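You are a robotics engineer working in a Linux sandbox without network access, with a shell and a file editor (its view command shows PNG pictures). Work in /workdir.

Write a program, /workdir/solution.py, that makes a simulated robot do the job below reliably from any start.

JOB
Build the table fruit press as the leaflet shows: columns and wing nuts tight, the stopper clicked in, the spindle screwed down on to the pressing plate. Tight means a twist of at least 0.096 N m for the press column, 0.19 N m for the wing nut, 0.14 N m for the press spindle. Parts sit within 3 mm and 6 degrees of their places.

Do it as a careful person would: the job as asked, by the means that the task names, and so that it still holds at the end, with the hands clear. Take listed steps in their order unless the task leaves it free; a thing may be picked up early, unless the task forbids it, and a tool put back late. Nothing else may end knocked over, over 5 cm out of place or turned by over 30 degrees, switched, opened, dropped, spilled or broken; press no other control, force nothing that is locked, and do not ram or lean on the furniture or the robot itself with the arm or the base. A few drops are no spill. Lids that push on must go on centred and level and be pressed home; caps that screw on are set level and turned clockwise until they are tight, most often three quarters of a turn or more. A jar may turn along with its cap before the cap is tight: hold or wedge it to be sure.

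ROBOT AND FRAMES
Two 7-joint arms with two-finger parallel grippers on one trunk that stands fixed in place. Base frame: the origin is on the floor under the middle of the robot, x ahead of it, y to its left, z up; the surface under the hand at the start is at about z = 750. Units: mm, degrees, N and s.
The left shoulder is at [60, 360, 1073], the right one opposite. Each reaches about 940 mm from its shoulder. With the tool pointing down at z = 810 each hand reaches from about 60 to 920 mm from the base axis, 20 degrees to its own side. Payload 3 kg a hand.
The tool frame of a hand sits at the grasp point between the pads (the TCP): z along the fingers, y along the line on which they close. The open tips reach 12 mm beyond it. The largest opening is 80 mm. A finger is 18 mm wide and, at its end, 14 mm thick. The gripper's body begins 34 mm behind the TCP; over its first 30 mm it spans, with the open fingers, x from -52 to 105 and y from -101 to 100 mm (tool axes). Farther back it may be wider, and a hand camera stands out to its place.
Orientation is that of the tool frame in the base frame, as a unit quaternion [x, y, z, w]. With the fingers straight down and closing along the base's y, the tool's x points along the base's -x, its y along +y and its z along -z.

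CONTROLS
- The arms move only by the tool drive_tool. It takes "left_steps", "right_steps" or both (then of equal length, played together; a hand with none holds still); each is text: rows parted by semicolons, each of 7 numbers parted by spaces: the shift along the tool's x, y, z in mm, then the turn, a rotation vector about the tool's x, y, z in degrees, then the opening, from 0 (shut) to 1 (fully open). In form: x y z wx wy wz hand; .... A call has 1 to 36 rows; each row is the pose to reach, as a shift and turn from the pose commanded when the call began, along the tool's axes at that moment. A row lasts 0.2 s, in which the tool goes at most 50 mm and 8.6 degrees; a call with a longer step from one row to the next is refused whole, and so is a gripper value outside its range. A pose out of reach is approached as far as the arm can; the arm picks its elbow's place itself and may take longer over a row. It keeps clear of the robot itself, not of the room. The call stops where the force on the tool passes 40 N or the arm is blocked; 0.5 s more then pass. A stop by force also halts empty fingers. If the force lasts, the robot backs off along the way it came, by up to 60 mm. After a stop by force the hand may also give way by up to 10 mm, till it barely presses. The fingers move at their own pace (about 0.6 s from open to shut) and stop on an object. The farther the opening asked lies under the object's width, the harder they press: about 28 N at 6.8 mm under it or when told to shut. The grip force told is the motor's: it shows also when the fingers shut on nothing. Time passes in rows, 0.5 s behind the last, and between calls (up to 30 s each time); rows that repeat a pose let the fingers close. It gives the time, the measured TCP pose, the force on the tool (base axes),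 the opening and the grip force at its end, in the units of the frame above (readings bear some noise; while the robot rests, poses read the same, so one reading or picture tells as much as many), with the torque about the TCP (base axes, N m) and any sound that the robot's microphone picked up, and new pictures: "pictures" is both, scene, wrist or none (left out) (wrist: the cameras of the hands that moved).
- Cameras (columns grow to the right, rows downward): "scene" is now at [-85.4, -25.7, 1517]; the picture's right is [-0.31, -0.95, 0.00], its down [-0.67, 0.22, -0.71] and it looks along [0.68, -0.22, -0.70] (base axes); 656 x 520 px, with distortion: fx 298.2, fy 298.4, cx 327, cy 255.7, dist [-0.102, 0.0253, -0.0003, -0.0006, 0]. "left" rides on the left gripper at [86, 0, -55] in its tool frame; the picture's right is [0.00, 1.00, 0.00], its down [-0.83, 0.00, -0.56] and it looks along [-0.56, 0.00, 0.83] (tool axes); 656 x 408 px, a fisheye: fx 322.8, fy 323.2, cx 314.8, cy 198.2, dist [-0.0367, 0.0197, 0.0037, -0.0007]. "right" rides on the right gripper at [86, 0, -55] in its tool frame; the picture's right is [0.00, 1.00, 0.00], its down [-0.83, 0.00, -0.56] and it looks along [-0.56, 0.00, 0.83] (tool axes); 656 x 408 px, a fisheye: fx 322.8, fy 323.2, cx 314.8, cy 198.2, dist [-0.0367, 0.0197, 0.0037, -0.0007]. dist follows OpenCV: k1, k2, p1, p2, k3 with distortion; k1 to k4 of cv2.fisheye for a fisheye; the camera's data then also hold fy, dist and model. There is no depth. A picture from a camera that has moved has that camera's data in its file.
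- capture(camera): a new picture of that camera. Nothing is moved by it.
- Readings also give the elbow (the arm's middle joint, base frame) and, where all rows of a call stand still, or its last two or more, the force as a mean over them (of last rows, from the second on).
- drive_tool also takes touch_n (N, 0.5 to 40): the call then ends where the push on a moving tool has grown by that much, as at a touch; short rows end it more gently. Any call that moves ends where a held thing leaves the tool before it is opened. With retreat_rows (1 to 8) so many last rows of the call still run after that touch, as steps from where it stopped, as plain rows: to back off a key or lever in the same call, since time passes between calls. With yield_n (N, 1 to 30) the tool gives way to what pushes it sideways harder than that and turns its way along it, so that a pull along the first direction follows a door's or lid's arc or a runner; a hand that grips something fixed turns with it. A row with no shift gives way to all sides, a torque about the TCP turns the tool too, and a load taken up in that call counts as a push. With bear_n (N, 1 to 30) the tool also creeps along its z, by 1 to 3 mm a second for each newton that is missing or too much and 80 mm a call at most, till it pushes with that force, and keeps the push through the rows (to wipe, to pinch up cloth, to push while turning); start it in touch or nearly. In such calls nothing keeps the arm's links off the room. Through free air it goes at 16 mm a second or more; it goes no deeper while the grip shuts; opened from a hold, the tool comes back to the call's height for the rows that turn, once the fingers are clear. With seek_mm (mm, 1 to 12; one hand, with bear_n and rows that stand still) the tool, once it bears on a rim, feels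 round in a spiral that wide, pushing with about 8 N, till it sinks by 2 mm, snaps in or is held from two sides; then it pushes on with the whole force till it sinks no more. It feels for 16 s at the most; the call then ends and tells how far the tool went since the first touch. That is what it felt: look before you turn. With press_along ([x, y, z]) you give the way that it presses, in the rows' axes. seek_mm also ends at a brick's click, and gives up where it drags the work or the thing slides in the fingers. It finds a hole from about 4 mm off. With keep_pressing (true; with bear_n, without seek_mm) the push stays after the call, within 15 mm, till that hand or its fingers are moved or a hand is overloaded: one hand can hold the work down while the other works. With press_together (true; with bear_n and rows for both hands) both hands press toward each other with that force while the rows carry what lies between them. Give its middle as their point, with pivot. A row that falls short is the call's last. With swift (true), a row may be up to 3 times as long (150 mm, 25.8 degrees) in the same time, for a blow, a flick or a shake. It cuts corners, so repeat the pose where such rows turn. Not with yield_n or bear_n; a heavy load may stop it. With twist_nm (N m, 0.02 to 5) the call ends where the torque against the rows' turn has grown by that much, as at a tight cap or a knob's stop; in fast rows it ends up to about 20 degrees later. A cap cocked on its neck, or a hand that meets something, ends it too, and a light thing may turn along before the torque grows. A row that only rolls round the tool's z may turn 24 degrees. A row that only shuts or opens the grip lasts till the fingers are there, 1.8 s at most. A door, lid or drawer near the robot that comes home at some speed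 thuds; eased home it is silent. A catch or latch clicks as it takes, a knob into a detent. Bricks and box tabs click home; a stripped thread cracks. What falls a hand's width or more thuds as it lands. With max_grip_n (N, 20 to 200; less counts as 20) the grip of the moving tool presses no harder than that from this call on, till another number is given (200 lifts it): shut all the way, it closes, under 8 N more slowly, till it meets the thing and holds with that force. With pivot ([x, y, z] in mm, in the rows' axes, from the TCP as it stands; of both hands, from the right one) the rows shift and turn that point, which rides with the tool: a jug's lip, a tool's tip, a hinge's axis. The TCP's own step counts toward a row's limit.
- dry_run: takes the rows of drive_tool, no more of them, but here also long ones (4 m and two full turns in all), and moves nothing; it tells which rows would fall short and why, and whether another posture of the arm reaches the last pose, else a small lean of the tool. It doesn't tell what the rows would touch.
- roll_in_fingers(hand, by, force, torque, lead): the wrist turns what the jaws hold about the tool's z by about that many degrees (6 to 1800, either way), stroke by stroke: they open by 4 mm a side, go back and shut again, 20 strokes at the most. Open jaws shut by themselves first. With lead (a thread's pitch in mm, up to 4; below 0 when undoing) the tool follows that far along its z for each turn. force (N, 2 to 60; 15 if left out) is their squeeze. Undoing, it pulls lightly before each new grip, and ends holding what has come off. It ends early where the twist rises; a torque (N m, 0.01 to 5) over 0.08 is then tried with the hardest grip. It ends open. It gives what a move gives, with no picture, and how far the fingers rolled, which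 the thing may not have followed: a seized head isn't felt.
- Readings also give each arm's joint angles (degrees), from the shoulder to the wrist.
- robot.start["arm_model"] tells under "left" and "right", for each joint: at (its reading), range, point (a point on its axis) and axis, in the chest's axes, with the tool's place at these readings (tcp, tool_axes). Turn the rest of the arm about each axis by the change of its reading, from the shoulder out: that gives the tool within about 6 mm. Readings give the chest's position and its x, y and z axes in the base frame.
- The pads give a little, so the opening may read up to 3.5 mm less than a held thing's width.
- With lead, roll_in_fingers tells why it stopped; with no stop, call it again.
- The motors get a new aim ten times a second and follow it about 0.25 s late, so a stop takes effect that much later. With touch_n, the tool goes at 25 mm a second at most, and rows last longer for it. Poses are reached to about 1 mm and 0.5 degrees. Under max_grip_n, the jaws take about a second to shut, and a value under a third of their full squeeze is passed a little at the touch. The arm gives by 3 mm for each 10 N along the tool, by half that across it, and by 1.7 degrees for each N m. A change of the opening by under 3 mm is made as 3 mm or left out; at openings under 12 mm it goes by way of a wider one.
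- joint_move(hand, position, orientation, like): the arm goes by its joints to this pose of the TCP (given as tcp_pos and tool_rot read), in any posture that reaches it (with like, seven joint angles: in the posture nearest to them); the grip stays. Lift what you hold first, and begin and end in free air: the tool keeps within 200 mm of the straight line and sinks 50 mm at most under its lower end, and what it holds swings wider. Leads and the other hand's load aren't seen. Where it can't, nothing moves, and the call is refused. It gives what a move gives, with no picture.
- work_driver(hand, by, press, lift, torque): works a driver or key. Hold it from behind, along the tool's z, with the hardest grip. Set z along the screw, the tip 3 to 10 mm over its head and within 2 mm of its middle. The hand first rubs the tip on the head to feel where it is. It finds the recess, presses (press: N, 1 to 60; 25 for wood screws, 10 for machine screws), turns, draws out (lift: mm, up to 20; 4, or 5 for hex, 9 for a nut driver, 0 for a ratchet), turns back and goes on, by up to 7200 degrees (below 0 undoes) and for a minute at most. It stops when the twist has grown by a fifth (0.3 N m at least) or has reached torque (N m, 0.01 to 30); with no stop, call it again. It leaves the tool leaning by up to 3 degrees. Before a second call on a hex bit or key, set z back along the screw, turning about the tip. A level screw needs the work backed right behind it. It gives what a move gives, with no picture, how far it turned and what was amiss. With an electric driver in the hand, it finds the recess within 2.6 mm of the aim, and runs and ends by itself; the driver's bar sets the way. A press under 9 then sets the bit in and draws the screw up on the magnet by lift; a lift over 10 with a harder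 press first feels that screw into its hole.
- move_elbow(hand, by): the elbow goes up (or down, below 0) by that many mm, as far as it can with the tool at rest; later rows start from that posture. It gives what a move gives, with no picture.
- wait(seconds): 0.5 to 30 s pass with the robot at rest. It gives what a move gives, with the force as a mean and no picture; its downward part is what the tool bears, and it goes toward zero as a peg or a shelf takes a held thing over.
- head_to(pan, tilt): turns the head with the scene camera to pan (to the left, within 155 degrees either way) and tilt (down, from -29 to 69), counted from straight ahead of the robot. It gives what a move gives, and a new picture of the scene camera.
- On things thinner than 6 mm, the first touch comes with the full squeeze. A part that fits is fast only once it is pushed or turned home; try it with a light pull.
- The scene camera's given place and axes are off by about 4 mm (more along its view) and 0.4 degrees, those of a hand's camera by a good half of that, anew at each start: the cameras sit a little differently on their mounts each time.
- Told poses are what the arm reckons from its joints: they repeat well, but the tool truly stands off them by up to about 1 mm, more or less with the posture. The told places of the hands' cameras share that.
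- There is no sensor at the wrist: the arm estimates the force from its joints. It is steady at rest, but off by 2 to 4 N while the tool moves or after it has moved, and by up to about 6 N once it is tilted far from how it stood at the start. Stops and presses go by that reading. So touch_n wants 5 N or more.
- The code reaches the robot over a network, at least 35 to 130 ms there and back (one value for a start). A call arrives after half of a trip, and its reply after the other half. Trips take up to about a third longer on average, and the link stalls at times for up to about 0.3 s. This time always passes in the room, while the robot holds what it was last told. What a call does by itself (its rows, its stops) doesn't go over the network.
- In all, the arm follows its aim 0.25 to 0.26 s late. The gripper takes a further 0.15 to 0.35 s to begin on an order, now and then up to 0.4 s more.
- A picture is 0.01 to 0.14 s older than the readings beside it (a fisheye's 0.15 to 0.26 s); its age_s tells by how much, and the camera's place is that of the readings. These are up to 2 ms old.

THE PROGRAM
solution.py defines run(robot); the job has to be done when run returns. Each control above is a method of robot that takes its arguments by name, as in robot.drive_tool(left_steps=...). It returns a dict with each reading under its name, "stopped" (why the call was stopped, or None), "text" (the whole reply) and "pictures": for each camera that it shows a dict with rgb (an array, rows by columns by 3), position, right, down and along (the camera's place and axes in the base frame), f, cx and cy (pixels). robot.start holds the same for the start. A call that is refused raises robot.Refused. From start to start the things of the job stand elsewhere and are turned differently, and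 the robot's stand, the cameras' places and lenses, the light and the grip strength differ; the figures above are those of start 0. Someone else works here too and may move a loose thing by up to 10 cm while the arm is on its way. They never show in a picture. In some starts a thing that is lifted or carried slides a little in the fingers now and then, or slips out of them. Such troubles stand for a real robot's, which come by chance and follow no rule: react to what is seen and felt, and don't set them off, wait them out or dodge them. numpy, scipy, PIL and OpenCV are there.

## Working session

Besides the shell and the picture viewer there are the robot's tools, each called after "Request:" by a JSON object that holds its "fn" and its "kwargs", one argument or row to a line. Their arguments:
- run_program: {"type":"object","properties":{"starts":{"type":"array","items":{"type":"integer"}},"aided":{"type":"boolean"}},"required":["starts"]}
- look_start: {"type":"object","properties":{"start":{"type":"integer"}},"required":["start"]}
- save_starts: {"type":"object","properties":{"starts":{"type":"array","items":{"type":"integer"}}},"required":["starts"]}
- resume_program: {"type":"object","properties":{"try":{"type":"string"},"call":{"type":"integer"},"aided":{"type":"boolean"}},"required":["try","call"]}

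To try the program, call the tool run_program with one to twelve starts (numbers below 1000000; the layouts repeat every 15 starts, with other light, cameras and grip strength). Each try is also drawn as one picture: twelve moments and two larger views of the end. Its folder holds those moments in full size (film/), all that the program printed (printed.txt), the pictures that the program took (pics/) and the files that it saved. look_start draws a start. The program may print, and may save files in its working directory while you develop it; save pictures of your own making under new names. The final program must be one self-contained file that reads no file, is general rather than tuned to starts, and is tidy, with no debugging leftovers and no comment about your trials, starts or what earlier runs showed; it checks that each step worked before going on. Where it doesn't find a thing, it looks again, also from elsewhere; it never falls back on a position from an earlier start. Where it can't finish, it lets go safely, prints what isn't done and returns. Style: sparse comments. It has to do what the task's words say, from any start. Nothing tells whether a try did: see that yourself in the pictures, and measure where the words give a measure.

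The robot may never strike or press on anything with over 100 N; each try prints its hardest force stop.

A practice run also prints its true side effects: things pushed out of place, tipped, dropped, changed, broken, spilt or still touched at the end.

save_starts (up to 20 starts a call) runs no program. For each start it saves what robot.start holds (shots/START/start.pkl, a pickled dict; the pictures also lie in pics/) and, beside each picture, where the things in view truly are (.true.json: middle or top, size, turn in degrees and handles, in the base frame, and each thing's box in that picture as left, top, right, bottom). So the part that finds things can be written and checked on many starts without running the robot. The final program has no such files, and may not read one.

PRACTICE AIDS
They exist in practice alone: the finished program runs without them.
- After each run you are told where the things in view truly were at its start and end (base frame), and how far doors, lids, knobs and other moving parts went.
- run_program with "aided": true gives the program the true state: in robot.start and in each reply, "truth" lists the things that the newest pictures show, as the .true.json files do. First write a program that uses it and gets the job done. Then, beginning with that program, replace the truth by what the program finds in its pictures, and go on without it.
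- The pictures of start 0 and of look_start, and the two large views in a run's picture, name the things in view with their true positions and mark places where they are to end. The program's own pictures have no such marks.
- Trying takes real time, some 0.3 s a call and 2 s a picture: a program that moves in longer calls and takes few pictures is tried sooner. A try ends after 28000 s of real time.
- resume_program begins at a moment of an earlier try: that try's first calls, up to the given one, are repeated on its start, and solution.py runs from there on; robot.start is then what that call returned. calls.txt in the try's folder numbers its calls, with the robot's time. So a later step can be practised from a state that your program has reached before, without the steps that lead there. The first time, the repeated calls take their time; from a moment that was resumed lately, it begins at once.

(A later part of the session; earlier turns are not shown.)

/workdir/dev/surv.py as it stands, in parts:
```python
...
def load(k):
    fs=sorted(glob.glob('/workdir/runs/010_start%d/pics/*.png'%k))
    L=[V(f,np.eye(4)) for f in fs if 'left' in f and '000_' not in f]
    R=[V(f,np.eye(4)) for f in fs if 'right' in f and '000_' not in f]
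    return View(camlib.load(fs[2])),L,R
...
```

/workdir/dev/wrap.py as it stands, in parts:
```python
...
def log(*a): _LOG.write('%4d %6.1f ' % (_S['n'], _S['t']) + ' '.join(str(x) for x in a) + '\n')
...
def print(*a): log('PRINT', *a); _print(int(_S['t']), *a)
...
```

View /tmp/ev.png

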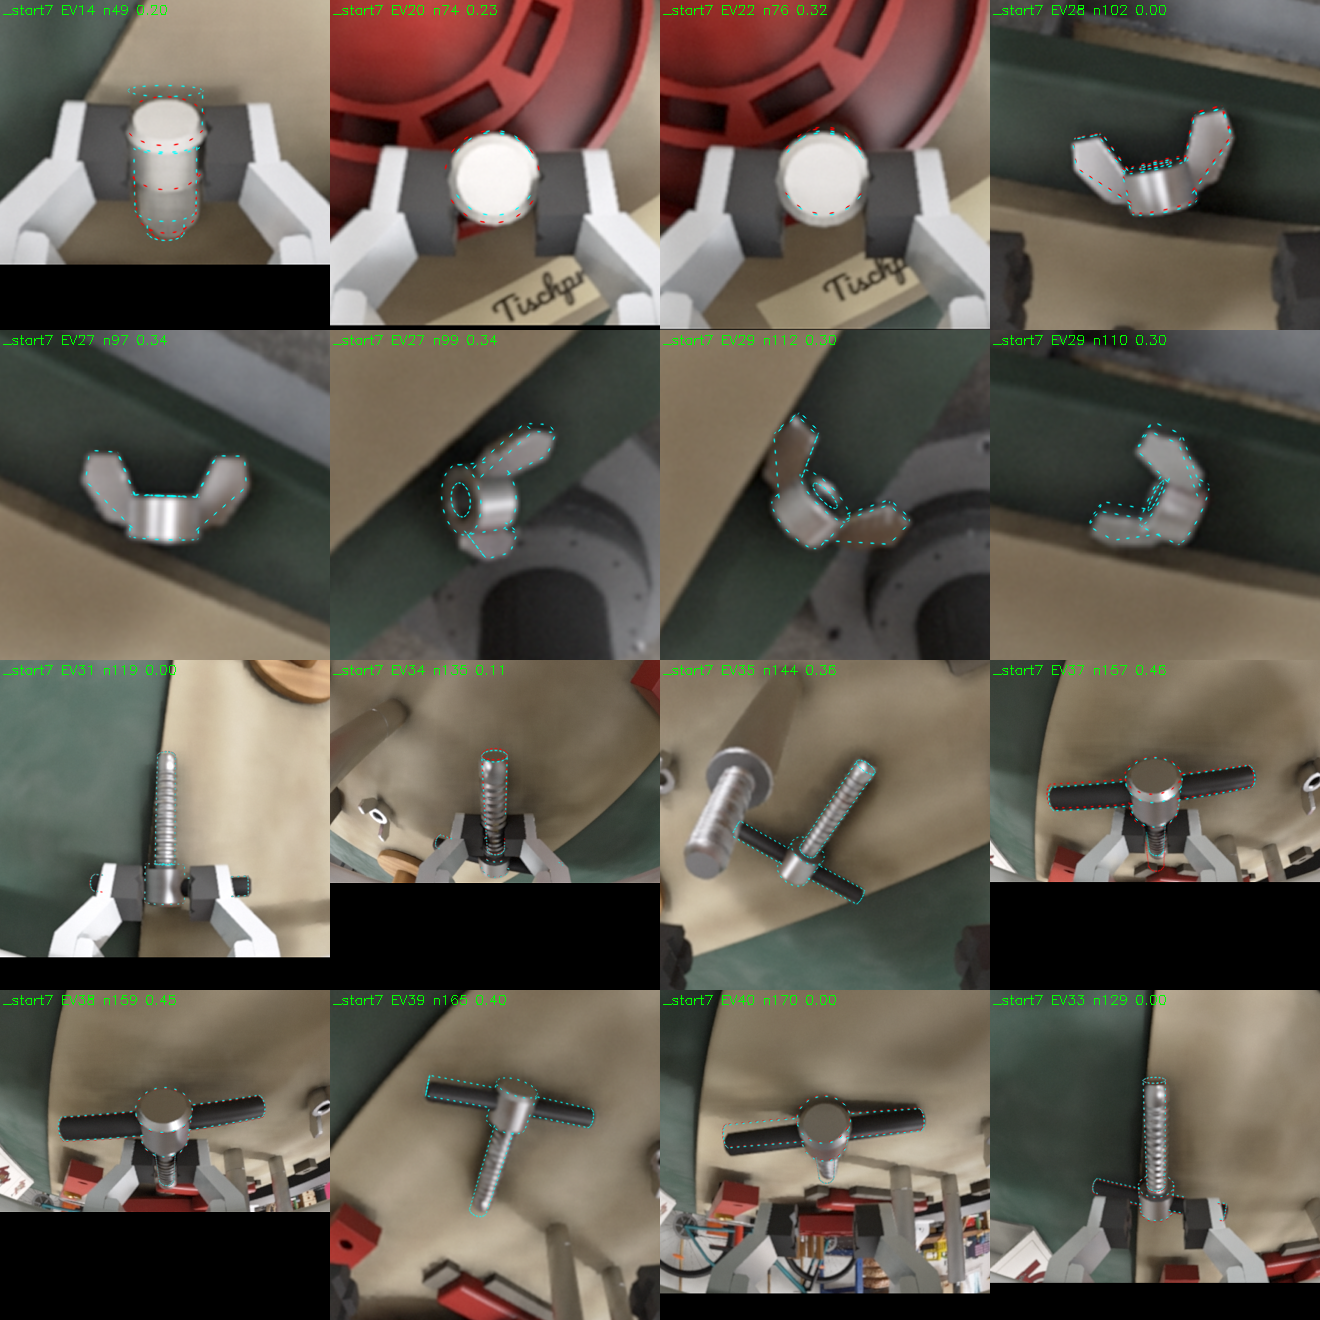

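```bash
cd /workdir; cat > dev/lg.sh <<'E'
#!/bin/sh
# lg.sh RUN from to  (call numbers)
awk -v a=${2:-0} -v b=${3:-99999} '$1>=a && $1<=b' runs/$1/log.txt | grep -v "\.capture\|every row is in reach" | sed 's/stopped in row \([0-9]*\) ([a-z]* hand): the /STOP\1 /; s/force on the tool changed by as much as was asked.*/touch/; s/torque grew by the amount asked.*/twist/; s/  */ /g; s/\[ /[/g; s/\. / /g; s/\.\]/]/g; s/-0 /0 /g' | cut -c1-${W:-170}
E
chmod +x dev/lg.sh; dev/lg.sh 013_start14 34 | sed -n '2,200p'
```

```text
 34 41.8 EV5 fit:take_stock LEAFLET 0.00 [932.5 -248.2 750 ] t0.2 y-3 d[6.8 0.9 0 ] r[0.2 0 -0.5] 
 34 41.8 EV6 take_stock HOOP 0.53 [827.7 197.1 762.8] t0.9 y-108 | est-true [-1.4 -1.1 1.3] tilt 0
 34 41.8 EV7 take_stock PLATE 0.55 [808.3 -529.1 762 ] t0.6 y-4 | est-true [-0.3 2.5 0.2] tilt 0
 34 41.8 EV8 take_stock SPINDLE 0.33 [845.5 -318.5 766.6] t84.8 y120 
 34 41.8 EV9 take_stock NUT 0.40 [621.9 -354.8 761.6] t0.0 y123 
 34 41.8 EV10 take_stock NUT 0.32 [654.1 -420.1 761.6] t0.0 y174 
 34 41.8 EV11 take_stock STOPPER 0.27 [734 -404.4 769.1] t86.8 y-168 | est-true [-0.9 1.4 0.2] tilt 85
 34 41.8 lens [(array([0.5, 2.8, 1.2]), array([0.4, 0.1, -0.4])), (array([1.4, 2.8, 4.5]), array([0.2, 0 , 0.2]))]
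 34 41.8 real 1301
 34 41.8 > mount stopper
 34 41.8 > find stopper
 35 45.2 .l park/go n14 [380.2 539.2 1101.5] L0 Y0 g80.0 F [0 -2 -2] T0.18 q [-40, -29, -3] 
 36 49.1 .r travel/go n13 [723.9 -411.3 881.3] L0 Y75 g80.0 F [0 1 0] T0.00 q [-30, 23, -93] 
 38 53.1 .r travel/go n14 [732.9 -392.8 883.7] L17 Y-75 g80.0 F [0 1 -1] T-0.10 q [-44, 50, 42] 
 39 53.1 EV12 find STOPPER 0.37 [735.2 -405.3 768.7] t86.0 y-166 | est-true [-0.5 0.3 0.1] tilt 85
 39 53.1 > plan stopper
 39 53.1 > clear_round stopper
 39 53.1 > set_aside column
 39 53.1 > plan column
 40 53.1 LEG right c3.2 [729.1 -348 858.6] L0 Y45 -> stand[729.1 -348 858.6] L0 Y45 grip[0 0 97] w15.7 short0
 40 53.1 > pick column
 41 75.3 .r travel/go n13 [729.3 -348.3 893.7] L0 Y45 g27.2 F [0 0 -0] T0.00 q [-34, 26, -60] 
 42 75.3 EV13 fit:pick COLUMN 0.00 [729.5 -348.7 761.6] t0.4 y0 d[0.4 -0.7 0 ] r[-0.3 0.3 0 ] | est-true [-0.2 1.6 0.1] tilt 0
 42 75.3 agreement 0.30
 43 76.8 .r transfer/pick n1 [730.4 -347.8 882.4] L0 Y45 g27.2 F [0 1 0] T-0.07 q [-34, 26, -59] 
 44 79.5 .r pick/feel n6 [730.4 -348.7 858.5] L0 Y45 g27.2 F [1 0 1] T0.07 q [-32, 27, -60] 
 45 80.5 .r pick/settle n1 [729.4 -347.8 858.5] L0 Y45 g27.2 F [1 0 1] T0.05 q [-32, 27, -60] 
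 46 81.4 .r pick/settle n1 [730.4 -348.7 858.8] L0 Y45 g27.2 F [1 0 0] T0.08 q [-32, 27, -60] 
 47 82.4 .r pick/settle n1 [729.3 -347.5 858.4] L0 Y45 g27.2 F [2 0 0] T-0.08 q [-32, 27, -60] 
 48 84.3 .r pick/fingers n2 [729.4 -347.5 858.6] L0 Y45 g15.2 F [2 0 0] T-0.10 q [-32, 27, -60] 
 49 85.5 .r transfer/pick n2 [729.8 -348.1 882.8] L0 Y45 g15.2 F [1 0 -2] T-0.06 q [-33, 26, -59] 
 49 85.5 > put
 50 87.7 .r travel/go n7 [729.5 -348 876.7] L0 Y45 g15.2 F [1 0 -2] T0.08 q [-32, 26, -59] 
 51 87.7 EV14 fit:see_load BOARD 0.00 [678.2 -158.7 761.6] t0.0 y0 d[-0.5 -0.6 0 ] r[0 0 0] 
 51 87.7 EV15 see_load COLUMN 0.16 [731.7 -345.8 773.7] t2.6 y45 d[2.3 2.3 -6 ] r[-1.9 1.8 0 ] | est-true [4.7 5.3 -6.9] tilt 1
 52 90.3 .r transfer/put n3 [723.1 -353.5 882.2] L3 Y45 g15.2 F [1 1 -2] T0.02 q [-33, 29, -62] 
 53 90.3 EV16 fit:see_load BOARD 0.00 [678.2 -158.5 761.6] t0.0 y0 d[0 0.3 0 ] r[0 0 -0] 
 53 90.3 EV17 see_load COLUMN 0.18 [728.9 -347.5 779.6] t0.2 y45 d[0.3 0.4 0.1] r[0.1 -0.2 0 ] | est-true [4.7 5.3 -5.9] tilt 3
 53 90.3 > enter
 54 91.9 .r put/enter n1 [723.1 -354.3 875.4] L3 Y45 g15.2 F [1 1 -0] T0.04 q [-32, 29, -63] 
 55 93.3 .r enter/feel n4 [723.6 -354.4 872.1] L3 Y45 g15.2 F [1 1 1] T-0.04 q [-32, 29, -63] STOP3 touch
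 56 111.2 .r enter/bear n4 [722.5 -356.6 870.6] L3 Y45 g15.2 F [0 0 6] T0.04 q [-30, 27, -62] 
 57 113.0 .r put/enter n1 [721.2 -356.7 870.6] L3 Y45 g15.2 F [1 0 -1] T0.09 q [-30, 27, -62] 
 58 114.0 .r enter/settle n1 [723.9 -354.8 873.5] L3 Y45 g15.2 F [0 0 -2] T0.05 q [-30, 27, -62] 
 59 115.0 .r enter/settle n1 [722.7 -354.6 872.8] L3 Y45 g15.2 F [0 0 -2] T-0.02 q [-30, 27, -62] 
 60 116.0 .r enter/settle n1 [722.7 -354.9 873.6] L3 Y45 g15.2 F [0 0 -2] T-0.13 q [-30, 27, -62] 
 61 117.3 .r enter/feel n3 [722.8 -355 870.7] L3 Y45 g15.2 F [1 0 -0] T0.07 q [-30, 27, -62] STOP3 touch
 62 135.2 .r enter/bear n4 [722 -356.8 869.3] L3 Y47 g15.2 F [-1 0 8] T-0.14 q [-27, 25, -63] 
 63 136.8 .r put/enter n1 [722.4 -356.1 869.4] L2 Y46 g15.2 F [0 1 -0] T-0.05 q [-27, 25, -61] 
 64 137.8 .r enter/settle n1 [723.8 -354.3 871.2] L2 Y46 g15.2 F [1 0 0] T0.02 q [-27, 25, -61] 
 65 138.7 .r enter/settle n1 [723.3 -354.6 872.5] L2 Y46 g15.2 F [1 0 0] T-0.02 q [-27, 25, -61] 
 66 139.7 .r enter/settle n1 [723.4 -354.5 872 ] L2 Y46 g15.2 F [1 -1 0] T0.00 q [-27, 25, -61] 
 67 141.0 .r enter/feel n3 [723.4 -354.4 869.3] L2 Y46 g15.2 F [1 -1 2] T0.03 q [-27, 25, -61] STOP3 touch
 68 158.3 .r enter/bear n4 [724 -355.2 868.2] L3 Y46 g15.2 F [0 3 5] T0.01 q [-25, 24, -60] 
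 69 160.3 .r enter/feel n2 [724.5 -355.9 868.4] L2 Y46 g15.2 F [1 1 1] T-0.01 q [-25, 23, -60] STOP2 touch
 69 160.3 < enter True left 4.2
 70 161.8 .r let_go/fingers n2 [723.4 -356.5 868.4] L2 Y46 g28.2 F [1 0 1] T-0.09 q [-25, 23, -60] 
 71 163.4 .r let_go/back_off n4 [722.6 -357.3 902.8] L2 Y46 g28.2 F [1 -1 -0] T-0.03 q [-26, 21, -59] 
 71 163.4 > find stopper
 72 165.8 .r travel/go n8 [724.1 -412.3 879.4] L0 Y75 g79.6 F [1 1 1] T0.10 q [-22, 17, -90] 
 74 169.8 .r travel/go n14 [732.3 -393.5 883.2] L17 Y-75 g79.6 F [1 1 0] T-0.04 q [-38, 46, 43] 
 75 169.8 EV18 find STOPPER 0.42 [745.5 -407.2 768.7] t86.0 y-174 | est-true [-0.5 0.9 -0.9] tilt 85
 75 169.8 > plan stopper
 76 169.8 LEG right c14.6 R [746.1 -383.2 782 ] L16 Y-84 -> spot[694.9 -547.4 782.3] L4 Y60 grip[0 12 24.6] w17.0 short9
 76 169.8 > pick stopper
 77 183.5 .r travel/go n6 [755.2 -384.9 816 ] L15 Y-84 g23.6 F [1 0 0] T0.13 q [-39, 36, 64] 
 78 183.5 EV19 fit:pick STOPPER 0.00 [745.2 -406.7 768.9] t84.6 y-174 d[-0.2 0.4 0.2] r[1.4 0.3 0.3] | est-true [-0.8 1.3 -0.3] tilt 85
 78 183.5 agreement 0.31
 79 184.9 .r transfer/pick n1 [752.2 -384.2 805.8] L16 Y-83 g23.6 F [1 0 0] T0.15 q [-38, 37, 63] 
 80 186.9 .r pick/feel n6 [746.6 -383.9 783.8] L16 Y-83 g23.6 F [2 -1 2] T0.18 q [-39, 38, 62] 
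 81 187.8 .r pick/settle n1 [746.4 -383.8 783.9] L16 Y-83 g23.6 F [4 -2 4] T0.20 q [-39, 38, 62] 
 82 188.8 .r pick/settle n1 [746.4 -383.8 783.7] L16 Y-83 g23.6 F [4 -2 5] T0.21 q [-39, 38, 62] 
 83 189.8 .r pick/settle n1 [745.1 -381.8 782 ] L16 Y-83 g23.6 F [3 -2 4] T0.12 q [-38, 38, 62] 
 84 190.7 .r pick/feel n1 [745.4 -381.8 781.4] L16 Y-83 g23.4 F [3 -1 7] T0.10 q [-38, 38, 62] 
 85 192.8 .r pick/fingers n2 [745.4 -381.8 781.3] L16 Y-83 g16.0 F [1 -1 8] T0.08 q [-38, 38, 62] 
 86 194.0 .r transfer/pick n2 [744 -380.8 801.3] L16 Y-83 g16.0 F [2 1 -1] T-0.02 q [-39, 38, 62] 
 86 194.0 > put
 87 198.8 .r travel/go n20 [694.5 -548.7 790.7] L4 Y60 g16.0 F [2 2 1] T0.05 q [-22, 19, -87] 
 88 198.8 EV20 see_load STOPPER 0.19 [704.3 -531.4 759.8] t60.8 y-30 d[-2.6 -4.5 -18.8] r[-21.9 12.4 0 ] | est-true [-2 -3 -10.9] tilt 87
 89 201.3 .r transfer/put n6 [691.8 -553.7 798.4] L21 Y60 g16.0 F [2 0 0] T0.00 q [-5, 39, -110] 
 90 201.3 EV21 see_load STOPPER 0.15 [707.3 -526.9 778.6] t85.7 y-30 d[0 -0.1 -0.2] r[-0.2 0.1 0 ] | est-true [0.7 1.5 -11 ] tilt 112
 90 201.3 > enter
 91 203.4 .r put/enter n1 [691.8 -553.4 791.3] L22 Y60 g16.0 F [2 3 0] T-0.05 q [-5, 40, -111] 
 92 204.3 .r enter/settle n1 [691.7 -553.5 791.1] L22 Y60 g16.0 F [2 2 0] T-0.03 q [-5, 40, -111] 
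 93 205.3 .r enter/settle n1 [690.8 -554.5 791.1] L22 Y60 g16.0 F [2 2 -0] T-0.02 q [-5, 40, -111] 
 94 206.3 .r enter/settle n1 [690.9 -553.2 792.1] L22 Y60 g16.0 F [2 2 -1] T0.02 q [-5, 40, -111] 
 95 207.9 .r enter/feel n3 [690.8 -553.6 783.6] L22 Y60 g16.0 F [2 2 1] T0.09 q [-4, 40, -111] STOP3 touch
 95 207.9 < enter True left -4.7
 96 209.5 .r let_go/fingers n2 [690.8 -553.6 783.6] L22 Y60 g24.0 F [2 1 1] T0.09 q [-4, 40, -111] 
 97 211.1 .r let_go/back_off n4 [684.8 -564.5 816 ] L22 Y60 g24.0 F [2 2 -1] T-0.01 q [-5, 39, -110] 
 97 211.1 > find stopper
 98 213.2 .r travel/go n6 [697 -569.3 875.7] L0 Y90 g80.0 F [0 0 0] T-0.09 q [-12, 10, -114] 
 100 216.5 .r travel/go n8 [671.8 -536.3 875.8] L0 Y-15 g80.0 F [1 0 1] T0.05 q [-33, 25, -17] 
 101 216.5 EV22 find STOPPER 0.37 [721.5 -527.4 768.5] t85.0 y-20 | est-true [-0.2 1.6 -0.8] tilt 85
 101 216.5 > plan stopper
 102 216.5 LEG right c4.0 [710 -558.4 777.8] L33 Y70 -> seat[602.8 -155.6 813.8] L53 Y150 grip[0 6.4 33.7] w17.5 short4
 102 216.5 > pick stopper
 103 221.0 .r travel/go n9 [703.5 -575.8 807 ] L32 Y70 g29.2 F [2 1 -1] T0.17 q [-3, 44, -124] 
 104 221.0 EV23 fit:pick STOPPER 0.00 [721.5 -527.7 768.6] t83.7 y-21 d[0 -0.3 0.1] r[-1.3 0.5 -0.4] | est-true [-0.2 1.4 -0.2] tilt 85
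 104 221.0 agreement 0.27
 105 222.6 .r transfer/pick n1 [705.8 -569.7 799.5] L31 Y69 g29.2 F [1 1 -1] T-0.05 q [-3, 44, -123] 
 106 224.6 .r pick/feel n6 [710.1 -558.5 778.2] L31 Y69 g29.2 F [0 1 -0] T0.05 q [-2, 44, -123] 
 107 226.7 .r pick/fingers n2 [709.7 -558.8 778.1] L31 Y69 g16.4 F [0 1 -0] T0.03 q [-2, 44, -123] 
 108 227.8 .r transfer/pick n2 [709.4 -559.1 801.8] L31 Y69 g16.4 F [2 2 -2] T0.03 q [-3, 44, -122] 
 108 227.8 > put
 109 233.0 .r travel/go n20 [602.9 -156.5 846.6] L52 Y150 g16.4 F [2 0 3] T-0.20 q [-66, -21, -78] 
 110 233.0 EV24 fit:see_load BASE 0.00 [679.4 -158.6 761.6] t0.0 y0 d[0.1 0 0 ] r[0 0 0] 
 110 233.0 EV25 see_load STOPPER 0.16 [607.5 -158.8 812.3] t0.2 y60 d[-0.3 0.4 -0.2] r[-0.2 -0.3 0 ] | est-true [-0.6 0.2 -1.5] tilt 3
 111 234.5 .r transfer/put n1 [603.9 -156.5 846.5] L52 Y150 g16.4 F [1 0 2] T-0.17 q [-66, -21, -78] 
 112 235.8 .r transfer/put n3 [603.8 -156.5 830.6] L52 Y150 g16.4 F [1 1 3] T-0.19 q [-64, -20, -77] 
 113 235.8 EV26 fit:see_load BASE 0.00 [679.5 -158.4 761.6] t0.0 y0 d[0 0.2 0 ] r[0 0 -0] 
 113 235.8 EV27 see_load STOPPER 0.20 [612.6 -161.1 791.6] t6.0 y60 d[4.1 -2.2 -4.8] r[-2.9 -5 0 ] | est-true [1.8 -0.1 -5.3] tilt 3
 114 237.8 .r transfer/put n3 [603 -156.6 835.7] L47 Y150 g16.4 F [0 0 2] T-0.20 q [-62, -23, -81] 
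 115 237.8 EV28 fit:see_load BASE 0.00 [679.4 -158.7 761.6] t0.0 y0 d[-0.1 -0.3 0 ] r[0 0 0.1] 
 115 237.8 EV29 see_load STOPPER 0.17 [608.1 -159.2 795.8] t0.2 y60 d[-0.2 0.1 0 ] r[0 0.1 0 ] | est-true [1 -0.2 -6 ] tilt 8
 115 237.8 > enter
 116 239.8 .r put/enter n1 [603.1 -156.2 828.5] L47 Y150 g16.4 F [-1 0 3] T0.11 q [-61, -22, -81] 
 117 241.2 .r enter/feel n3 [603.3 -156.4 820 ] L47 Y150 g16.4 F [-1 -2 14] T0.19 q [-60, -22, -80] 
 117 241.2 < enter True left 0.0
 118 243.1 .r let_go/fingers n2 [603.3 -156.3 820 ] L47 Y150 g29.6 F [0 0 3] T0.12 q [-60, -22, -80] 
 119 244.7 .r let_go/back_off n4 [581.1 -143.8 840 ] L47 Y150 g29.6 F [1 1 2] T-0.28 q [-63, -23, -80] 
 120 247.3 .r back_off/raise_elbow n1 [581.1 -143.9 840.2] L47 Y150 g29.6 F [0 0 2] T0.01 q [-13, -87, -40] 
 120 247.3 > confirm stopper
 121 247.3 EV30 inspect STOPPER 0.03 [608.5 -158.9 780.3] t0.8 y60 d[0.2 0 0.2] r[-0.2 0.8 0 ] | est-true [-4.2 21.1 5.5] tilt 86
 122 250.3 .r travel/go n8 [622.7 -183.6 912.2] L0 Y120 g80.0 F [1 0 -0] T-0.01 q [18, -8, -96] 
 124 253.3 .r travel/go n7 [633.3 -145.2 913.4] L0 Y210 g80.0 F [0 0 1] T0.02 q [33, -19, -176] 
 125 253.3 EV31 inspect STOPPER 0.02 [608.3 -159.1 780.2] t1.1 y60 d[0 -0.2 0.1] r[1 -0.2 0.1] | est-true [-4.7 20.6 5.4] tilt 86
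 125 253.3 < confirm False 
 125 253.3 PRINT stopper: it does not sit right
 126 255.2 .r free_hand/fingers n2 [633.3 -145.2 913.4] L0 Y210 g80.0 F [0 0 1] T0.03 q [33, -19, -176] 
 127 256.8 .r free_hand/back_off n4 [633.4 -145.1 948.1] L0 Y210 g80.0 F [1 2 0] T0.00 q [34, -16, -178] 
 127 256.8 > find stopper
 128 258.6 .r travel/go n5 [633.8 -151.6 909.4] L0 Y195 g80.0 F [1 1 -0] T-0.01 q [30, -18, -163] 
 130 261.3 .r travel/go n8 [608.3 -185.3 909.6] L0 Y90 g80.0 F [2 1 0] T0.02 q [15, -6, -68] 
 131 261.3 EV32 find STOPPER 0.26 [603.8 -161.4 792.5] t84.4 y32 | est-true [-0.7 1.5 0.4] tilt 86
 131 261.3 > plan stopper
 132 261.3 LEG right c12.7 R [611.9 -177.7 803.3] L6 Y26 -> spot[557.1 -473.2 779 ] L4 Y0 grip[6.1 6.6 19.2] w38.4 short6
 132 261.3 > pick stopper
 133 276.7 .r travel/go n9 [610.6 -174.3 838.2] L5 Y27 g50.0 F [0 1 0] T-0.11 q [3, -12, 2] 
 134 276.7 EV33 fit:pick STOPPER 0.00 [604.1 -161.3 792.9] t84.4 y31 d[0.4 0 0.4] r[0 0.1 -0.6] | est-true [-0.5 1.5 0.8] tilt 86
 134 276.7 agreement 0.25
 135 278.1 .r transfer/pick n1 [611.5 -175.9 827.5] L5 Y26 g50.0 F [-1 0 2] T-0.06 q [2, -12, 3] 
 136 279.8 .r pick/feel n6 [611.1 -176.8 817.6] L5 Y26 g50.0 F [0 1 3] T0.27 q [2, -12, 3] STOP5 touch
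 136 279.8 PRINT stopper: the fingers met something
 137 281.0 .r free_hand/fingers n2 [611.2 -176.6 817.7] L5 Y26 g50.0 F [0 1 3] T0.28 q [2, -13, 3] 
 138 282.5 .r free_hand/back_off n4 [610 -173.6 852.6] L5 Y26 g50.0 F [0 0 0] T-0.17 q [3, -12, 3] 
 138 282.5 > find stopper
 139 284.4 .r travel/go n5 [586.7 -184.6 905 ] L0 Y15 g80.0 F [1 1 -0] T-0.05 q [5, -2, 5] 
 141 287.1 .r travel/go n8 [625.8 -201.1 905 ] L0 Y120 g80.0 F [0 2 0] T-0.09 q [18, -10, -97] 
 142 287.1 EV34 find STOPPER 0.25 [603.6 -161.9 792.2] t81.8 y27 | est-true [-0.9 1.1 -0.1] tilt 85
 142 287.1 > plan stopper
 143 287.1 LEG right c12.3 R [609.8 -178.6 803.6] L11 Y207 -> spot[593 -543.8 779 ] L9 Y120 grip[1 8.9 19.2] w38.4 short6
 143 287.1 > pick stopper
 144 303.9 .r travel/go n9 [603.3 -176.2 838.6] L11 Y207 g50.0 F [1 0 1] T-0.18 q [22, -39, -157] 
 145 303.9 EV35 fit:pick STOPPER 0.00 [603 -161.9 792.6] t82.0 y29 d[-0.6 0 0.4] r[0.1 0.2 1.5] | est-true [-1 1.4 0.3] tilt 85
 145 303.9 agreement 0.36
 146 305.3 .r transfer/pick n1 [605.8 -176.4 828 ] L11 Y209 g50.0 F [0 1 2] T0.03 q [22, -41, -157] 
 147 306.3 .r pick/settle n1 [605.3 -177.7 826.6] L11 Y209 g50.0 F [0 0 2] T0.04 q [22, -41, -157] 
 148 307.2 .r pick/settle n1 [605.6 -176.8 827.9] L11 Y209 g50.0 F [0 0 1] T-0.08 q [22, -41, -157] 
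 149 308.9 .r pick/feel n6 [606.7 -177.8 818.3] L11 Y209 g50.0 F [0 0 1] T0.07 q [21, -42, -157] STOP4 touch
 149 308.9 PRINT stopper: the fingers met something
 150 310.0 .r free_hand/fingers n2 [606.8 -177.9 818.4] L11 Y209 g50.0 F [1 0 1] T0.06 q [21, -42, -156] 
 151 311.6 .r free_hand/back_off n4 [600.2 -175.5 853.2] L11 Y209 g50.0 F [0 1 0] T-0.12 q [25, -37, -160] 
 151 311.6 > find stopper
 152 313.6 .r travel/go n6 [638.3 -178 905.7] L0 Y180 g80.0 F [1 -1 1] T-0.07 q [29, -16, -151] 
 154 316.4 .r travel/go n8 [605.1 -204.5 905.5] L0 Y75 g80.0 F [1 1 -0] T-0.04 q [13, -5, -55] 
 155 316.4 EV36 find STOPPER 0.22 [603.3 -161.3 792.4] t82.7 y32 | est-true [-0.9 1.8 -0.2] tilt 85
 156 323.6 .r travel/go n3 [605.1 -204.5 905.6] L0 Y75 g80.0 F [1 0 -0] T-0.03 q [13, -5, -55] 
 158 326.9 .r travel/go n8 [589.3 -164.6 904.9] L0 Y-30 g80.0 F [0 -1 0] T0.00 q [0, 0, 50] 
 160 331.0 .r travel/go n14 [639.1 -177.8 905 ] L0 Y180 g80.0 F [0 0 0] T-0.06 q [31, -18, -150] 
 161 331.0 EV37 find STOPPER 0.23 [603.6 -161.1 792.5] t83.6 y28 | est-true [-0.8 1.9 -0.4] tilt 85
 162 340.5 .r travel/go n8 [855.8 -178.1 930.3] L17 Y180 g80.0 F [0 0 1] T-0.03 q [23, -28, -153] 
 162 340.5 PRINT time cap
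```

```bash
cd /workdir; dev/lg.sh 013_start2 58 110 | head -70; python3 - <<'E'
import pickle,glob
s=pickle.load(open(sorted(glob.glob('/workdir/shots/*/start.pkl'))[0],'rb'))
import numpy as np
for k,v in s['arm_model']['right'].items(): print(k,v)
print(s['arm_model']['left']['axis'],s['arm_model']['left']['range'])
E
```

```text
 58 83.8 .r enter/feel n2 [554.5 -108.2 816.2] L46 Y-14 g16.5 F [-4 -2 29] T0.22 q [-44, 49, 27] 
 58 83.8 < enter True left 1.8
 59 86.3 .r let_go/fingers n2 [554.2 -108.1 816.9] L46 Y-14 g29.3 F [1 1 5] T0.06 q [-44, 49, 27] 
 60 87.9 .r let_go/back_off n4 [529.8 -102.2 830.9] L45 Y-14 g29.3 F [0 -1 2] T-0.12 q [-48, 51, 27] 
 61 90.5 .r back_off/raise_elbow n1 [530.3 -101.6 830.6] L45 Y-14 g29.3 F [1 0 2] T0.00 q [-25, 84, -15] 
 61 90.5 > confirm stopper
 62 90.5 EV16 inspect STOPPER 0.00 [561 -110.9 781 ] t1.7 y75 d[-0.1 -0.5 0.5] r[1.7 0.4 -0.3] | est-true [2.1 -1.4 0.2] tilt 0
 63 93.3 .r travel/go n9 [536.7 -96.3 912.1] L26 Y-33 g80.0 F [0 0 1] T-0.04 q [-25, 163, -94] 
 64 94.8 .r travel/go n4 [536.6 -96.4 912.1] L26 Y-34 g80.0 F [0 0 1] T-0.03 q [-24, 164, -93] 
 64 94.8 PRINT stopper: the right arm did not get there
 65 96.0 .r free_hand/fingers n2 [536.6 -96.3 912.1] L26 Y-34 g80.0 F [0 0 1] T-0.04 q [-24, 164, -94] 
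 66 97.2 .r free_hand/back_off n4 [527.9 -96.3 925.5] L27 Y-33 g80.0 F [0 0 1] T-0.12 q [-25, 162, -92] 
 66 97.2 > confirm stopper
 67 97.2 EV17 inspect STOPPER 0.34 [560.8 -110.7 779.5] t1.4 y75 d[-0.3 -0.4 -0.9] r[0.9 -1.1 0 ] | est-true [1.5 -1 -1.3] tilt 0
 67 97.2 < confirm True 
 67 97.2 > click_in stopper
 68 99.5 .r travel/go n7 [528.1 -97.3 924.7] L26 Y-34 g0.0 F [0 0 1] T0.01 q [-24, 163, -93] 
 69 101.1 .r travel/go n7 [528.7 -98.4 924.2] L26 Y-35 g0.0 F [0 0 1] T0.05 q [-24, 164, -93] 
 69 101.1 PRINT stopper: the right arm did not get there
 70 102.7 .r free_hand/fingers n2 [528.8 -98.3 924 ] L26 Y-35 g13.9 F [-1 0 1] T0.05 q [-24, 164, -93] 
 71 103.6 .r free_hand/back_off n4 [523.2 -98.5 931.9] L26 Y-35 g13.9 F [-1 1 1] T-0.05 q [-25, 163, -92] 
 71 103.6 > confirm stopper
 72 103.6 EV18 inspect STOPPER 0.38 [560.9 -110.7 779.1] t1.2 y75 d[-0.2 -0.3 -0.4] r[0.9 -0.6 0.2] | est-true [1.7 -1 -1.7] tilt 0
 72 103.6 < confirm True 
 72 103.6 > click_in stopper
 73 105.6 .r travel/go n7 [524.6 -98.9 930.9] L26 Y-34 g0.0 F [0 1 1] T-0.02 q [-24, 163, -93] 
 74 107.2 .r travel/go n7 [525.9 -100 929.8] L25 Y-35 g0.0 F [0 1 1] T-0.08 q [-23, 164, -94] 
 74 107.2 PRINT stopper: the right arm did not get there
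 75 108.7 .r free_hand/fingers n2 [525.8 -100.1 929.9] L25 Y-35 g13.9 F [0 0 1] T-0.02 q [-23, 164, -94] 
 76 109.7 .r free_hand/back_off n4 [521 -100.5 937.1] L25 Y-34 g13.9 F [0 0 1] T-0.06 q [-23, 164, -94] 
 76 109.7 > confirm stopper
 77 109.7 EV19 inspect STOPPER 0.45 [560.9 -110.7 778.9] t1.4 y75 d[-0.2 -0.4 -0.2] r[1.2 -0.7 0.2] | est-true [1.7 -1.1 -1.9] tilt 0
 77 109.7 < confirm True 
 77 109.7 > click_in stopper
 78 111.9 .r travel/go n8 [521.5 -101.7 936.4] L25 Y-33 g0.0 F [0 0 1] T-0.01 q [-22, 163, -95] 
 79 113.4 .r travel/go n8 [522.6 -102.5 935.7] L25 Y-32 g0.0 F [0 -1 1] T0.01 q [-21, 164, -97] 
 79 113.4 PRINT stopper: the right arm did not get there
 80 115.0 .r free_hand/fingers n2 [522.5 -102.5 935.7] L25 Y-32 g13.9 F [0 -1 1] T0.00 q [-21, 164, -97] 
 81 116.0 .r free_hand/back_off n4 [517.6 -103.1 943.1] L25 Y-32 g13.9 F [1 -1 0] T-0.06 q [-21, 163, -97] 
 81 116.0 > confirm stopper
 82 116.0 EV20 inspect STOPPER 0.33 [561 -110.7 779 ] t1.2 y75 d[-0.1 -0.4 0.2] r[1.2 -0.4 0.3] | est-true [1.8 -1.1 -1.8] tilt 0
 82 116.0 < confirm True 
 82 116.0 > click_in stopper
 83 118.0 .r travel/go n9 [518.7 -103.9 941.6] L24 Y-29 g0.0 F [1 0 1] T-0.03 q [-19, 164, -101] 
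 84 119.6 .r travel/go n9 [519.7 -105.3 940.7] L24 Y-27 g0.0 F [0 0 1] T-0.03 q [-18, 164, -104] 
 84 119.6 PRINT stopper: the right arm did not get there
 85 121.0 .r free_hand/fingers n2 [519.6 -105.4 940.7] L24 Y-27 g13.9 F [0 0 1] T-0.04 q [-18, 164, -104] 
 86 122.0 .r free_hand/back_off n4 [515.9 -105.5 947.1] L24 Y-27 g13.9 F [0 -1 -0] T-0.04 q [-18, 163, -102] 
 86 122.0 > confirm stopper
 87 122.0 EV21 inspect STOPPER 0.42 [561.1 -110.5 779.1] t0.7 y75 d[-0.1 -0.2 0.1] r[0.6 -0.4 -0.1] | est-true [1.9 -0.7 -1.7] tilt 0
 87 122.0 < confirm True 
 87 122.0 > click_in stopper
 88 124.1 .r travel/go n10 [516.8 -106.2 945.8] L24 Y-23 g0.0 F [0 1 2] T-0.07 q [-16, 163, -107] 
 89 125.1 .r travel/go n10 [518.6 -107.7 944.9] L23 Y-20 g0.0 F [0 1 1] T0.01 q [-14, 164, -111] 
 89 125.1 PRINT stopper: the right arm did not get there
 90 127.3 .r free_hand/fingers n2 [518.4 -107.4 945 ] L23 Y-20 g13.9 F [0 1 2] T0.01 q [-14, 164, -111] 
 91 128.2 .r free_hand/back_off n4 [514.5 -108.3 951.9] L23 Y-20 g13.9 F [1 0 2] T-0.02 q [-14, 163, -110] 
 91 128.2 > confirm stopper
 92 128.2 EV22 inspect STOPPER 0.39 [561 -110.6 778.6] t1.1 y75 d[-0.1 -0.3 -0.5] r[1 -0.5 0 ] | est-true [1.8 -1 -2.2] tilt 0
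 92 128.2 < confirm True 
 92 128.2 > click_in stopper
 93 130.3 .r travel/go n11 [515.4 -108.7 950.6] L23 Y-16 g0.0 F [0 0 2] T-0.02 q [-12, 163, -115] 
 94 131.3 .r travel/go n11 [516.4 -108.8 949.5] L23 Y-12 g0.0 F [-1 0 2] T-0.01 q [-11, 163, -119] 
 94 131.3 PRINT stopper: the right arm did not get there
 95 132.9 .r free_hand/fingers n2 [516.4 -108.9 949.5] L23 Y-12 g13.9 F [-1 1 2] T-0.03 q [-11, 163, -119] 
 96 134.4 .r free_hand/back_off n4 [512.5 -110.3 956.6] L23 Y-12 g13.9 F [0 -1 3] T-0.01 q [-10, 163, -119] 
 96 134.4 > confirm stopper
 97 134.4 EV23 inspect STOPPER 0.33 [561.1 -110.6 778.6] t1.0 y75 d[0 -0.3 0 ] r[0.9 -0.3 0.1] | est-true [2 -1 -2.2] tilt 0
 97 134.4 < confirm True 
 97 134.4 > click_in stopper
at [1.76, -10.25, 0.13, 134.43, 0.01, 55.73, 1.81]
range [[-164.0, 164.0], [-99.0, 99.0], [-164.0, 164.0], [6.0, 174.0], [-164.0, 164.0], [-33.0, 179.0], [-209.0, 119.0]]
point [[60.0, -360.0, 0.0], [60.0, -360.0, 0.0], [3.8, -361.7, 311.0], [84.9, -359.1, 325.6], [448.8, -347.2, 178.1], [448.8, -347.2, 178.1], [536.9, -344.3, 71.3]]
axis [[0.0, 0.0, 1.0], [-0.0306, 0.9995, 0.0], [-0.1778, -0.0055, 0.984], [-0.0328, 0.9995, -0.0004], [0.8268, 0.0269, -0.5618], [-0.0327, 0.9995, -0.0002], [0.0015, -0.0002, -1.0]]
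slides [False, False, False, False, False, False, False]
tcp [537.0, -344.3, -28.7]
tool_axes [[-1.0, -0.0012, -0.0015], [-0.0012, 1.0, -0.0002], [0.0015, -0.0002, -1.0]]
[[0.0, 0.0, -1.0], [0.2622, 0.965, 0.0], [-0.0033, 0.0009, -1.0], [0.3559, 0.9345, -0.0003], [-0.8529, 0.3249, 0.4086], [0.356, 0.9345, -0.0001], [-0.0001, 0.0001, 1.0]] [[-164.0, 164.0], [-99.0, 99.0], [-164.0, 164.0], [6.0, 174.0], [-164.0, 164.0], [-33.0, 179.0], [-209.0, 119.0]]
```

```bash
cd /workdir; cat runs/0*/printed.txt | grep -o "stopped in row[^]]*" | sed 's/row [0-9]*/row N/; s/[0-9.]\+ N/X N/g' | cut -c1-420 | sort | uniq -c | sort -rn | head -12; grep -h "limit at 40" runs/013_start7/log.txt; cat dev/mock.py
```

```text
    141 stopped in row N (right hand): the force on the tool changed by as much as was asked; the commanded pose now lies on the row's line, as far along as t"
     43 stopped in row N (right hand): the force on the tool changed by as much as was asked; the commanded pose now lies on the row's line, as far along as the tool got"
     27 stopped in row N (right hand): the torque grew by the amount asked; the commanded pose is now the measured one'
     26 stopped in row N (right hand): it sank and bears again, or is held from two sides; the commanded pose is now the measured one'
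     16 stopped in row N (right hand): the force on the tool changed by as much as was asked; the commanded pose now lies on the row's line, as far along as "
     11 stopped in row N (right hand): the held thing left the tool; the commanded pose is now the measured one'
      2 stopped in row N (right hand): the force on the tool passed its limit at X N (the readings are from after the stop); the commanded pose is now the measured one'
      2 stopped in row N (left hand): the force on the tool changed by as much as was asked; the commanded pose now lies on the row's line, as far along as the tool got"
  92  169.9   .r click_in/bear n4 [558.7 -58.4 830.7] L0 Y75 g10.1 F [-1.  0. -0.] T-0.04 q [-3, 3, -46] stopped in row 3 (right hand): the force on the tool passed its limit at 40 N (the readings are from after the snap 
"""Kinematic stand-in for the robot with perfect sight: checks logic, row limits and collisions."""
from dl import *
import pickle, traceback, random
class Refused(Exception): pass
def depth(points,thing):
    p=carry(inverse(thing.pose),points); s=thing.shape
    p=p[((p>s.points.min(0)-1)&(p<s.points.max(0)+1)).all(1)]
    if not len(p): return -9
    return -((s.planes[...,:3]@p.T+s.planes[...,3:]).max(1)).min()
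class Mock:
    Refused=Refused
    def __init__(s,k,world=None,verbose=True,drops=0):
        s.start=pickle.load(open('/workdir/shots/%d/start.pkl'%k,'rb')); s.t=0; s.n=0; s.v=verbose; s.pics=0; s.drops=drops
        w=world or pickle.load(open('/workdir/dev/world%d.pkl'%k,'rb'))
        s.T=[Thing(sh,p) for sh,(n,p) in zip((BASE,BOARD,LABEL,TABLE,LEAFLET),w)]+[Part(KINDS[n],p) for n,p in w[5:]]
        for p in s.T[5:]: p.turned=0; p.pose=grounded(p.shape,p.pose,Relief(s.T[:5]))
        s.A={d:dict(pose=frame(s.start[d+'_tcp_pos'],Rotation.from_quat(s.start[d+'_tool_rot']).as_matrix()),gap=79.9,held=None) for d in('left','right')}
        s.model={d:Arm(s,d) for d in s.A}; s.hits={}
    def reply(s,stopped=None,**kw):
        r=dict(stopped=stopped,text='',time=s.t,**kw); s.n+=1
        for d,a in s.A.items():
            r[d+'_tcp_pos']=a['pose'][:3,3]; r[d+'_tool_rot']=Rotation.from_matrix(a['pose'][:3,:3]).as_quat(); r[d+'_finger_gap']=a['gap']; r[d+'_joint angles']=[0]*7
            r[d+'_ft_force']=r[d+'_ft_torque']=[0,0,0]
        return r
    def capture(s,camera):
        p=dict(s.start['pictures'][camera]); c=s.A[camera]['pose']@LENS; s.pics+=1
        p.update(position=c[:3,3],right=c[:3,0],down=c[:3,1],along=c[:3,2]); return dict(pictures={camera:p})
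    def dry_run(s,**kw): return dict(text='every row is in reach')
    def roll_in_fingers(s,hand,**kw):
        s.t+=14; p=min(s.T[5:],key=lambda p:norm(p.middle-s.A[hand]['pose'][:3,3])); p.pose=at_height(p.pose,s.T[0].pose[2,3]+35.5)
        return s.reply('the twist at the wrist rose')
    def hole(s,p,pose):
        for host,hs in ((s.T[0],p.kind.seats),(s.T[1],p.kind.stands)):
            for l,d in hs:
                g=host.pose@l
                if norm((g-pose)[:2,3])<2 and tilt(pose)<8 and (pose-g)[2,3]<d+1: return g,host
        return None,None
    def drive_tool(s,swift=False,touch_n=None,bear_n=None,twist_nm=None,**kw):
        d='left' if 'left_steps' in kw else 'right'; a=s.A[d]; rows=[np.array(r.split(),float) for r in kw[d+'_steps'].split(';')]
        assert 1<=len(rows)<=36
        s.t+=.6; p0=a['pose']; prev=np.zeros(7); stop=None; heard=None
        for r in rows:
            dr=rotvec(turn(prev[3:6],1).T@turn(r[3:6],1)); lim=25.8 if swift else 24 if norm(dr[:2])<1e-3 else 8.6
            if norm(r[:3]-prev[:3])>(150 if swift else 50) or norm(dr)>lim: raise Refused('row too long %s %s'%(r-prev,dr))
            prev=r
        if bear_n: s.t+=2; return s.reply(heard='snap' if bear_n>20 else None)
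        for r in rows:
            s.t+=.2; goal=p0@nudge(r[:6]); start=a['pose']; rel=inverse(start)@goal; ch=np.r_[rel[:3,3],rotvec(rel[:3,:3])]
            o=r[6]*80; h=a['held']
            if h and o>a['gap']+1:
                g,host=s.hole(h,h.pose)
                if g is None:
                    rest=max((nearest_rest(h.kind,rs,downward(h.pose)) for rs,_ in h.kind.rests),key=lambda m:-m[2]@downward(h.pose))
                    rot=turn(between(h.pose[:3,:3]@-rest[2],-Z),1)@h.pose[:3,:3]; h.pose=frame(h.middle-rot@h.shape.middle,rot)
                    h.pose=moved(h.pose,Relief(s.T[:5]).rise(carry(h.pose,h.shape.points))*Z)
                elif not h.kind.thread or host is s.T[1]: h.pose=at_height(h.pose,g[2,3])
                a['held']=h=None
            if o==0 and not h and a['gap']>1:
                line=carry(start,np.outer(np.arange(-40,40,.5),Y)[:,None]+np.array([[x,0,z] for x in np.linspace(-8,8,9) for z in np.linspace(-5,11,9)]))
                line=line[abs(np.arange(-40,40,.5))<a['gap']/2]
                for p in s.T[5:]:
                    if norm(p.middle-start[:3,3])<p.shape.radius+20:
                        ins=[i for i,l in enumerate(line) if depth(l,p)>0]
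                        if ins: a['held']=h=p; a['hold']=inverse(start)@p.pose; a['gap']=(ins[-1]-ins[0]+1)*.5-.5
            if not h: a['gap']=o
            n=int(max(1,norm(ch[:3])/(.3 if touch_n else 12),norm(ch[3:])/6))
            for i in range(1,n+1):
                pose=start@nudge(ch*i/n)
                g,host=s.hole(h,h.pose) if h else (None,None)
                if h and h.kind.thread and host is s.T[0] and twist_nm:
                    th=h.kind.thread
                    if h.turned>th.degrees: stop='the torque grew'; break
                    h.turned+=ch[5]/n; h.pose=at_height(pose@a['hold'],g[2,3]-th.travel*h.turned/th.degrees)
                elif h:
                    new=pose@a['hold']
                    if touch_n and (new[2,3]<g[2,3] if g is not None else max(depth(carry(new,h.shape.points),t) for t in (s.T[1],s.T[3]))>.3): stop='touch on the row'; break
                    h.pose=new
                elif touch_n and max(depth(carry(pose,tips(a['gap'])),t) for t in s.T)>.3: stop='touch on the row'; break
                a['pose']=pose
                if touch_n and i<n: continue
                far,bend,roll,_=s.model[d].posture(pose)
                if far>722 or bend>47 or abs(roll)>164: s.hit('reach',(int(far),int(bend),int(roll)),1)
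                pts=carry(pose,np.r_[tips(a['gap']),BODY])
                for t in s.T:
                    if t is h or norm(t.middle-pose[:3,3])>t.shape.radius+220: continue
                    nm=t.kind.name if isinstance(t,Part) else 'fixed%d'%s.T.index(t)
                    s.hit('hand',nm,depth(pts,t))
                    if h and g is None: s.hit(h.kind.name,nm,depth(carry(h.pose,h.shape.points),t)-.5)
            if stop: break
            if h and swift and not twist_nm and s.drops and random.random()<s.drops:
                rot=turn(Z,random.uniform(0,360))@random.choice(h.kind.rests)[0]; h.pose=frame(h.middle-rot@h.shape.middle,rot)
                h.pose=moved(h.pose,Relief([t for t in s.T if t is not h]).rise(carry(h.pose,h.shape.points))*Z); a['held']=None; a['gap']=0
                print('   (dropped at',h.middle,')'); stop='the held thing left the tool'; break
        return s.reply(stop)
    def hit(s,a,b,dp):
        if dp>.4 and s.hits.get((a,b),-9)<s.n-3: s.hits[a,b]=s.n; print('   HIT',a,b,'%.1f'%dp,'call',s.n,[f.name for f in traceback.extract_stack() if f.filename.endswith('sol.py')][-4:])
def patch(m):
    def true(shape,pose):
        p=min((t for t in m.T if t.shape is shape),key=lambda t:norm(t.middle-carry(pose,shape.middle))).pose.copy()
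        if shape in (STOPPER,COLUMN,PLATE): p=spun(p,Z,bearing((inverse(p)@pose)[:3,0]))
        elif shape in (SLAT,HOOP,BAR,NUT,SPINDLE) and (inverse(p)@pose)[0,0]<0: p=spun(p,Z,180)
        return p
    def locate_(kind,views,things,near=None,reach=1000,hints=()):
        c=[t for t in m.T[5:] if t.kind is kind and all(norm(t.middle-o.middle)>9 for o in things if o.shape is t.shape) and (near is None or norm(t.middle-near)<reach)]
        return (.5,min(c,key=lambda t:0 if near is None else norm(t.middle-near)).pose.copy()) if c else (0,None)
    sol.fit=lambda shape,pose,*a,**k:true(shape,pose); sol.refit=lambda shape,pose,*a,**k:(.5,true(shape,pose))
    sol.slide=lambda shape,poses,*a:true(shape,poses[0]); sol.agreement=lambda *a:.5; sol.find_fingers=lambda v:0
    sol.locate=locate_; sol.View.explain=lambda *a:0
_plan=Job.plan
def plan(s,part,**kw):
    t=time.time(); leg=_plan(s,part,**kw); m=vars(s.robot).get('r',s.robot)
    if leg and m.v:
        a,b=[leg.arm.split(p@leg.grasp.pose) for p in (leg.source,leg.goal.host.pose@leg.goal.local)]
        print('%4d %-7s %s c%.1f %s %s lean%2.0f yaw%4.0f -> %s%s lean%2.0f yaw%4.0f grip%s o%d %.1fs'%(m.t,part.kind.name,leg.arm.side[0],leg.cost,'R' if leg.grasp.rough else ' ',a[:3].astype(int),norm(a[3:6]),a[6],'seat' if leg.goal.host is s.base else 'stand' if leg.goal.depth else 'spot',b[:3].astype(int),norm(b[3:6]),b[6],leg.grasp.pose[:3,3].round(),leg.grasp.opening-leg.grasp.width,time.time()-t))
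    elif not leg: qprint('NO LEG',part.kind.name,str(part.middle))
    return leg
Job.plan=plan
def setup(k,**kw):
    m=Mock(k,**kw); patch(m); j=Job(m); j.take_stock(); return m,j
_pr=print; _last=[None]
def qprint(*a):
    if a not in _last[-2:]: _pr(*a)
    _last.append(a)
sol.print=qprint
if __name__=='__main__':
    for k in map(int,sys.argv[1:]):
        m=Mock(k); patch(m); t=time.time(); print('== layout',k); sol.run(m); print('sim',int(m.t),'calls',m.n,'pics',m.pics,'cpu',int(time.time()-t))
```

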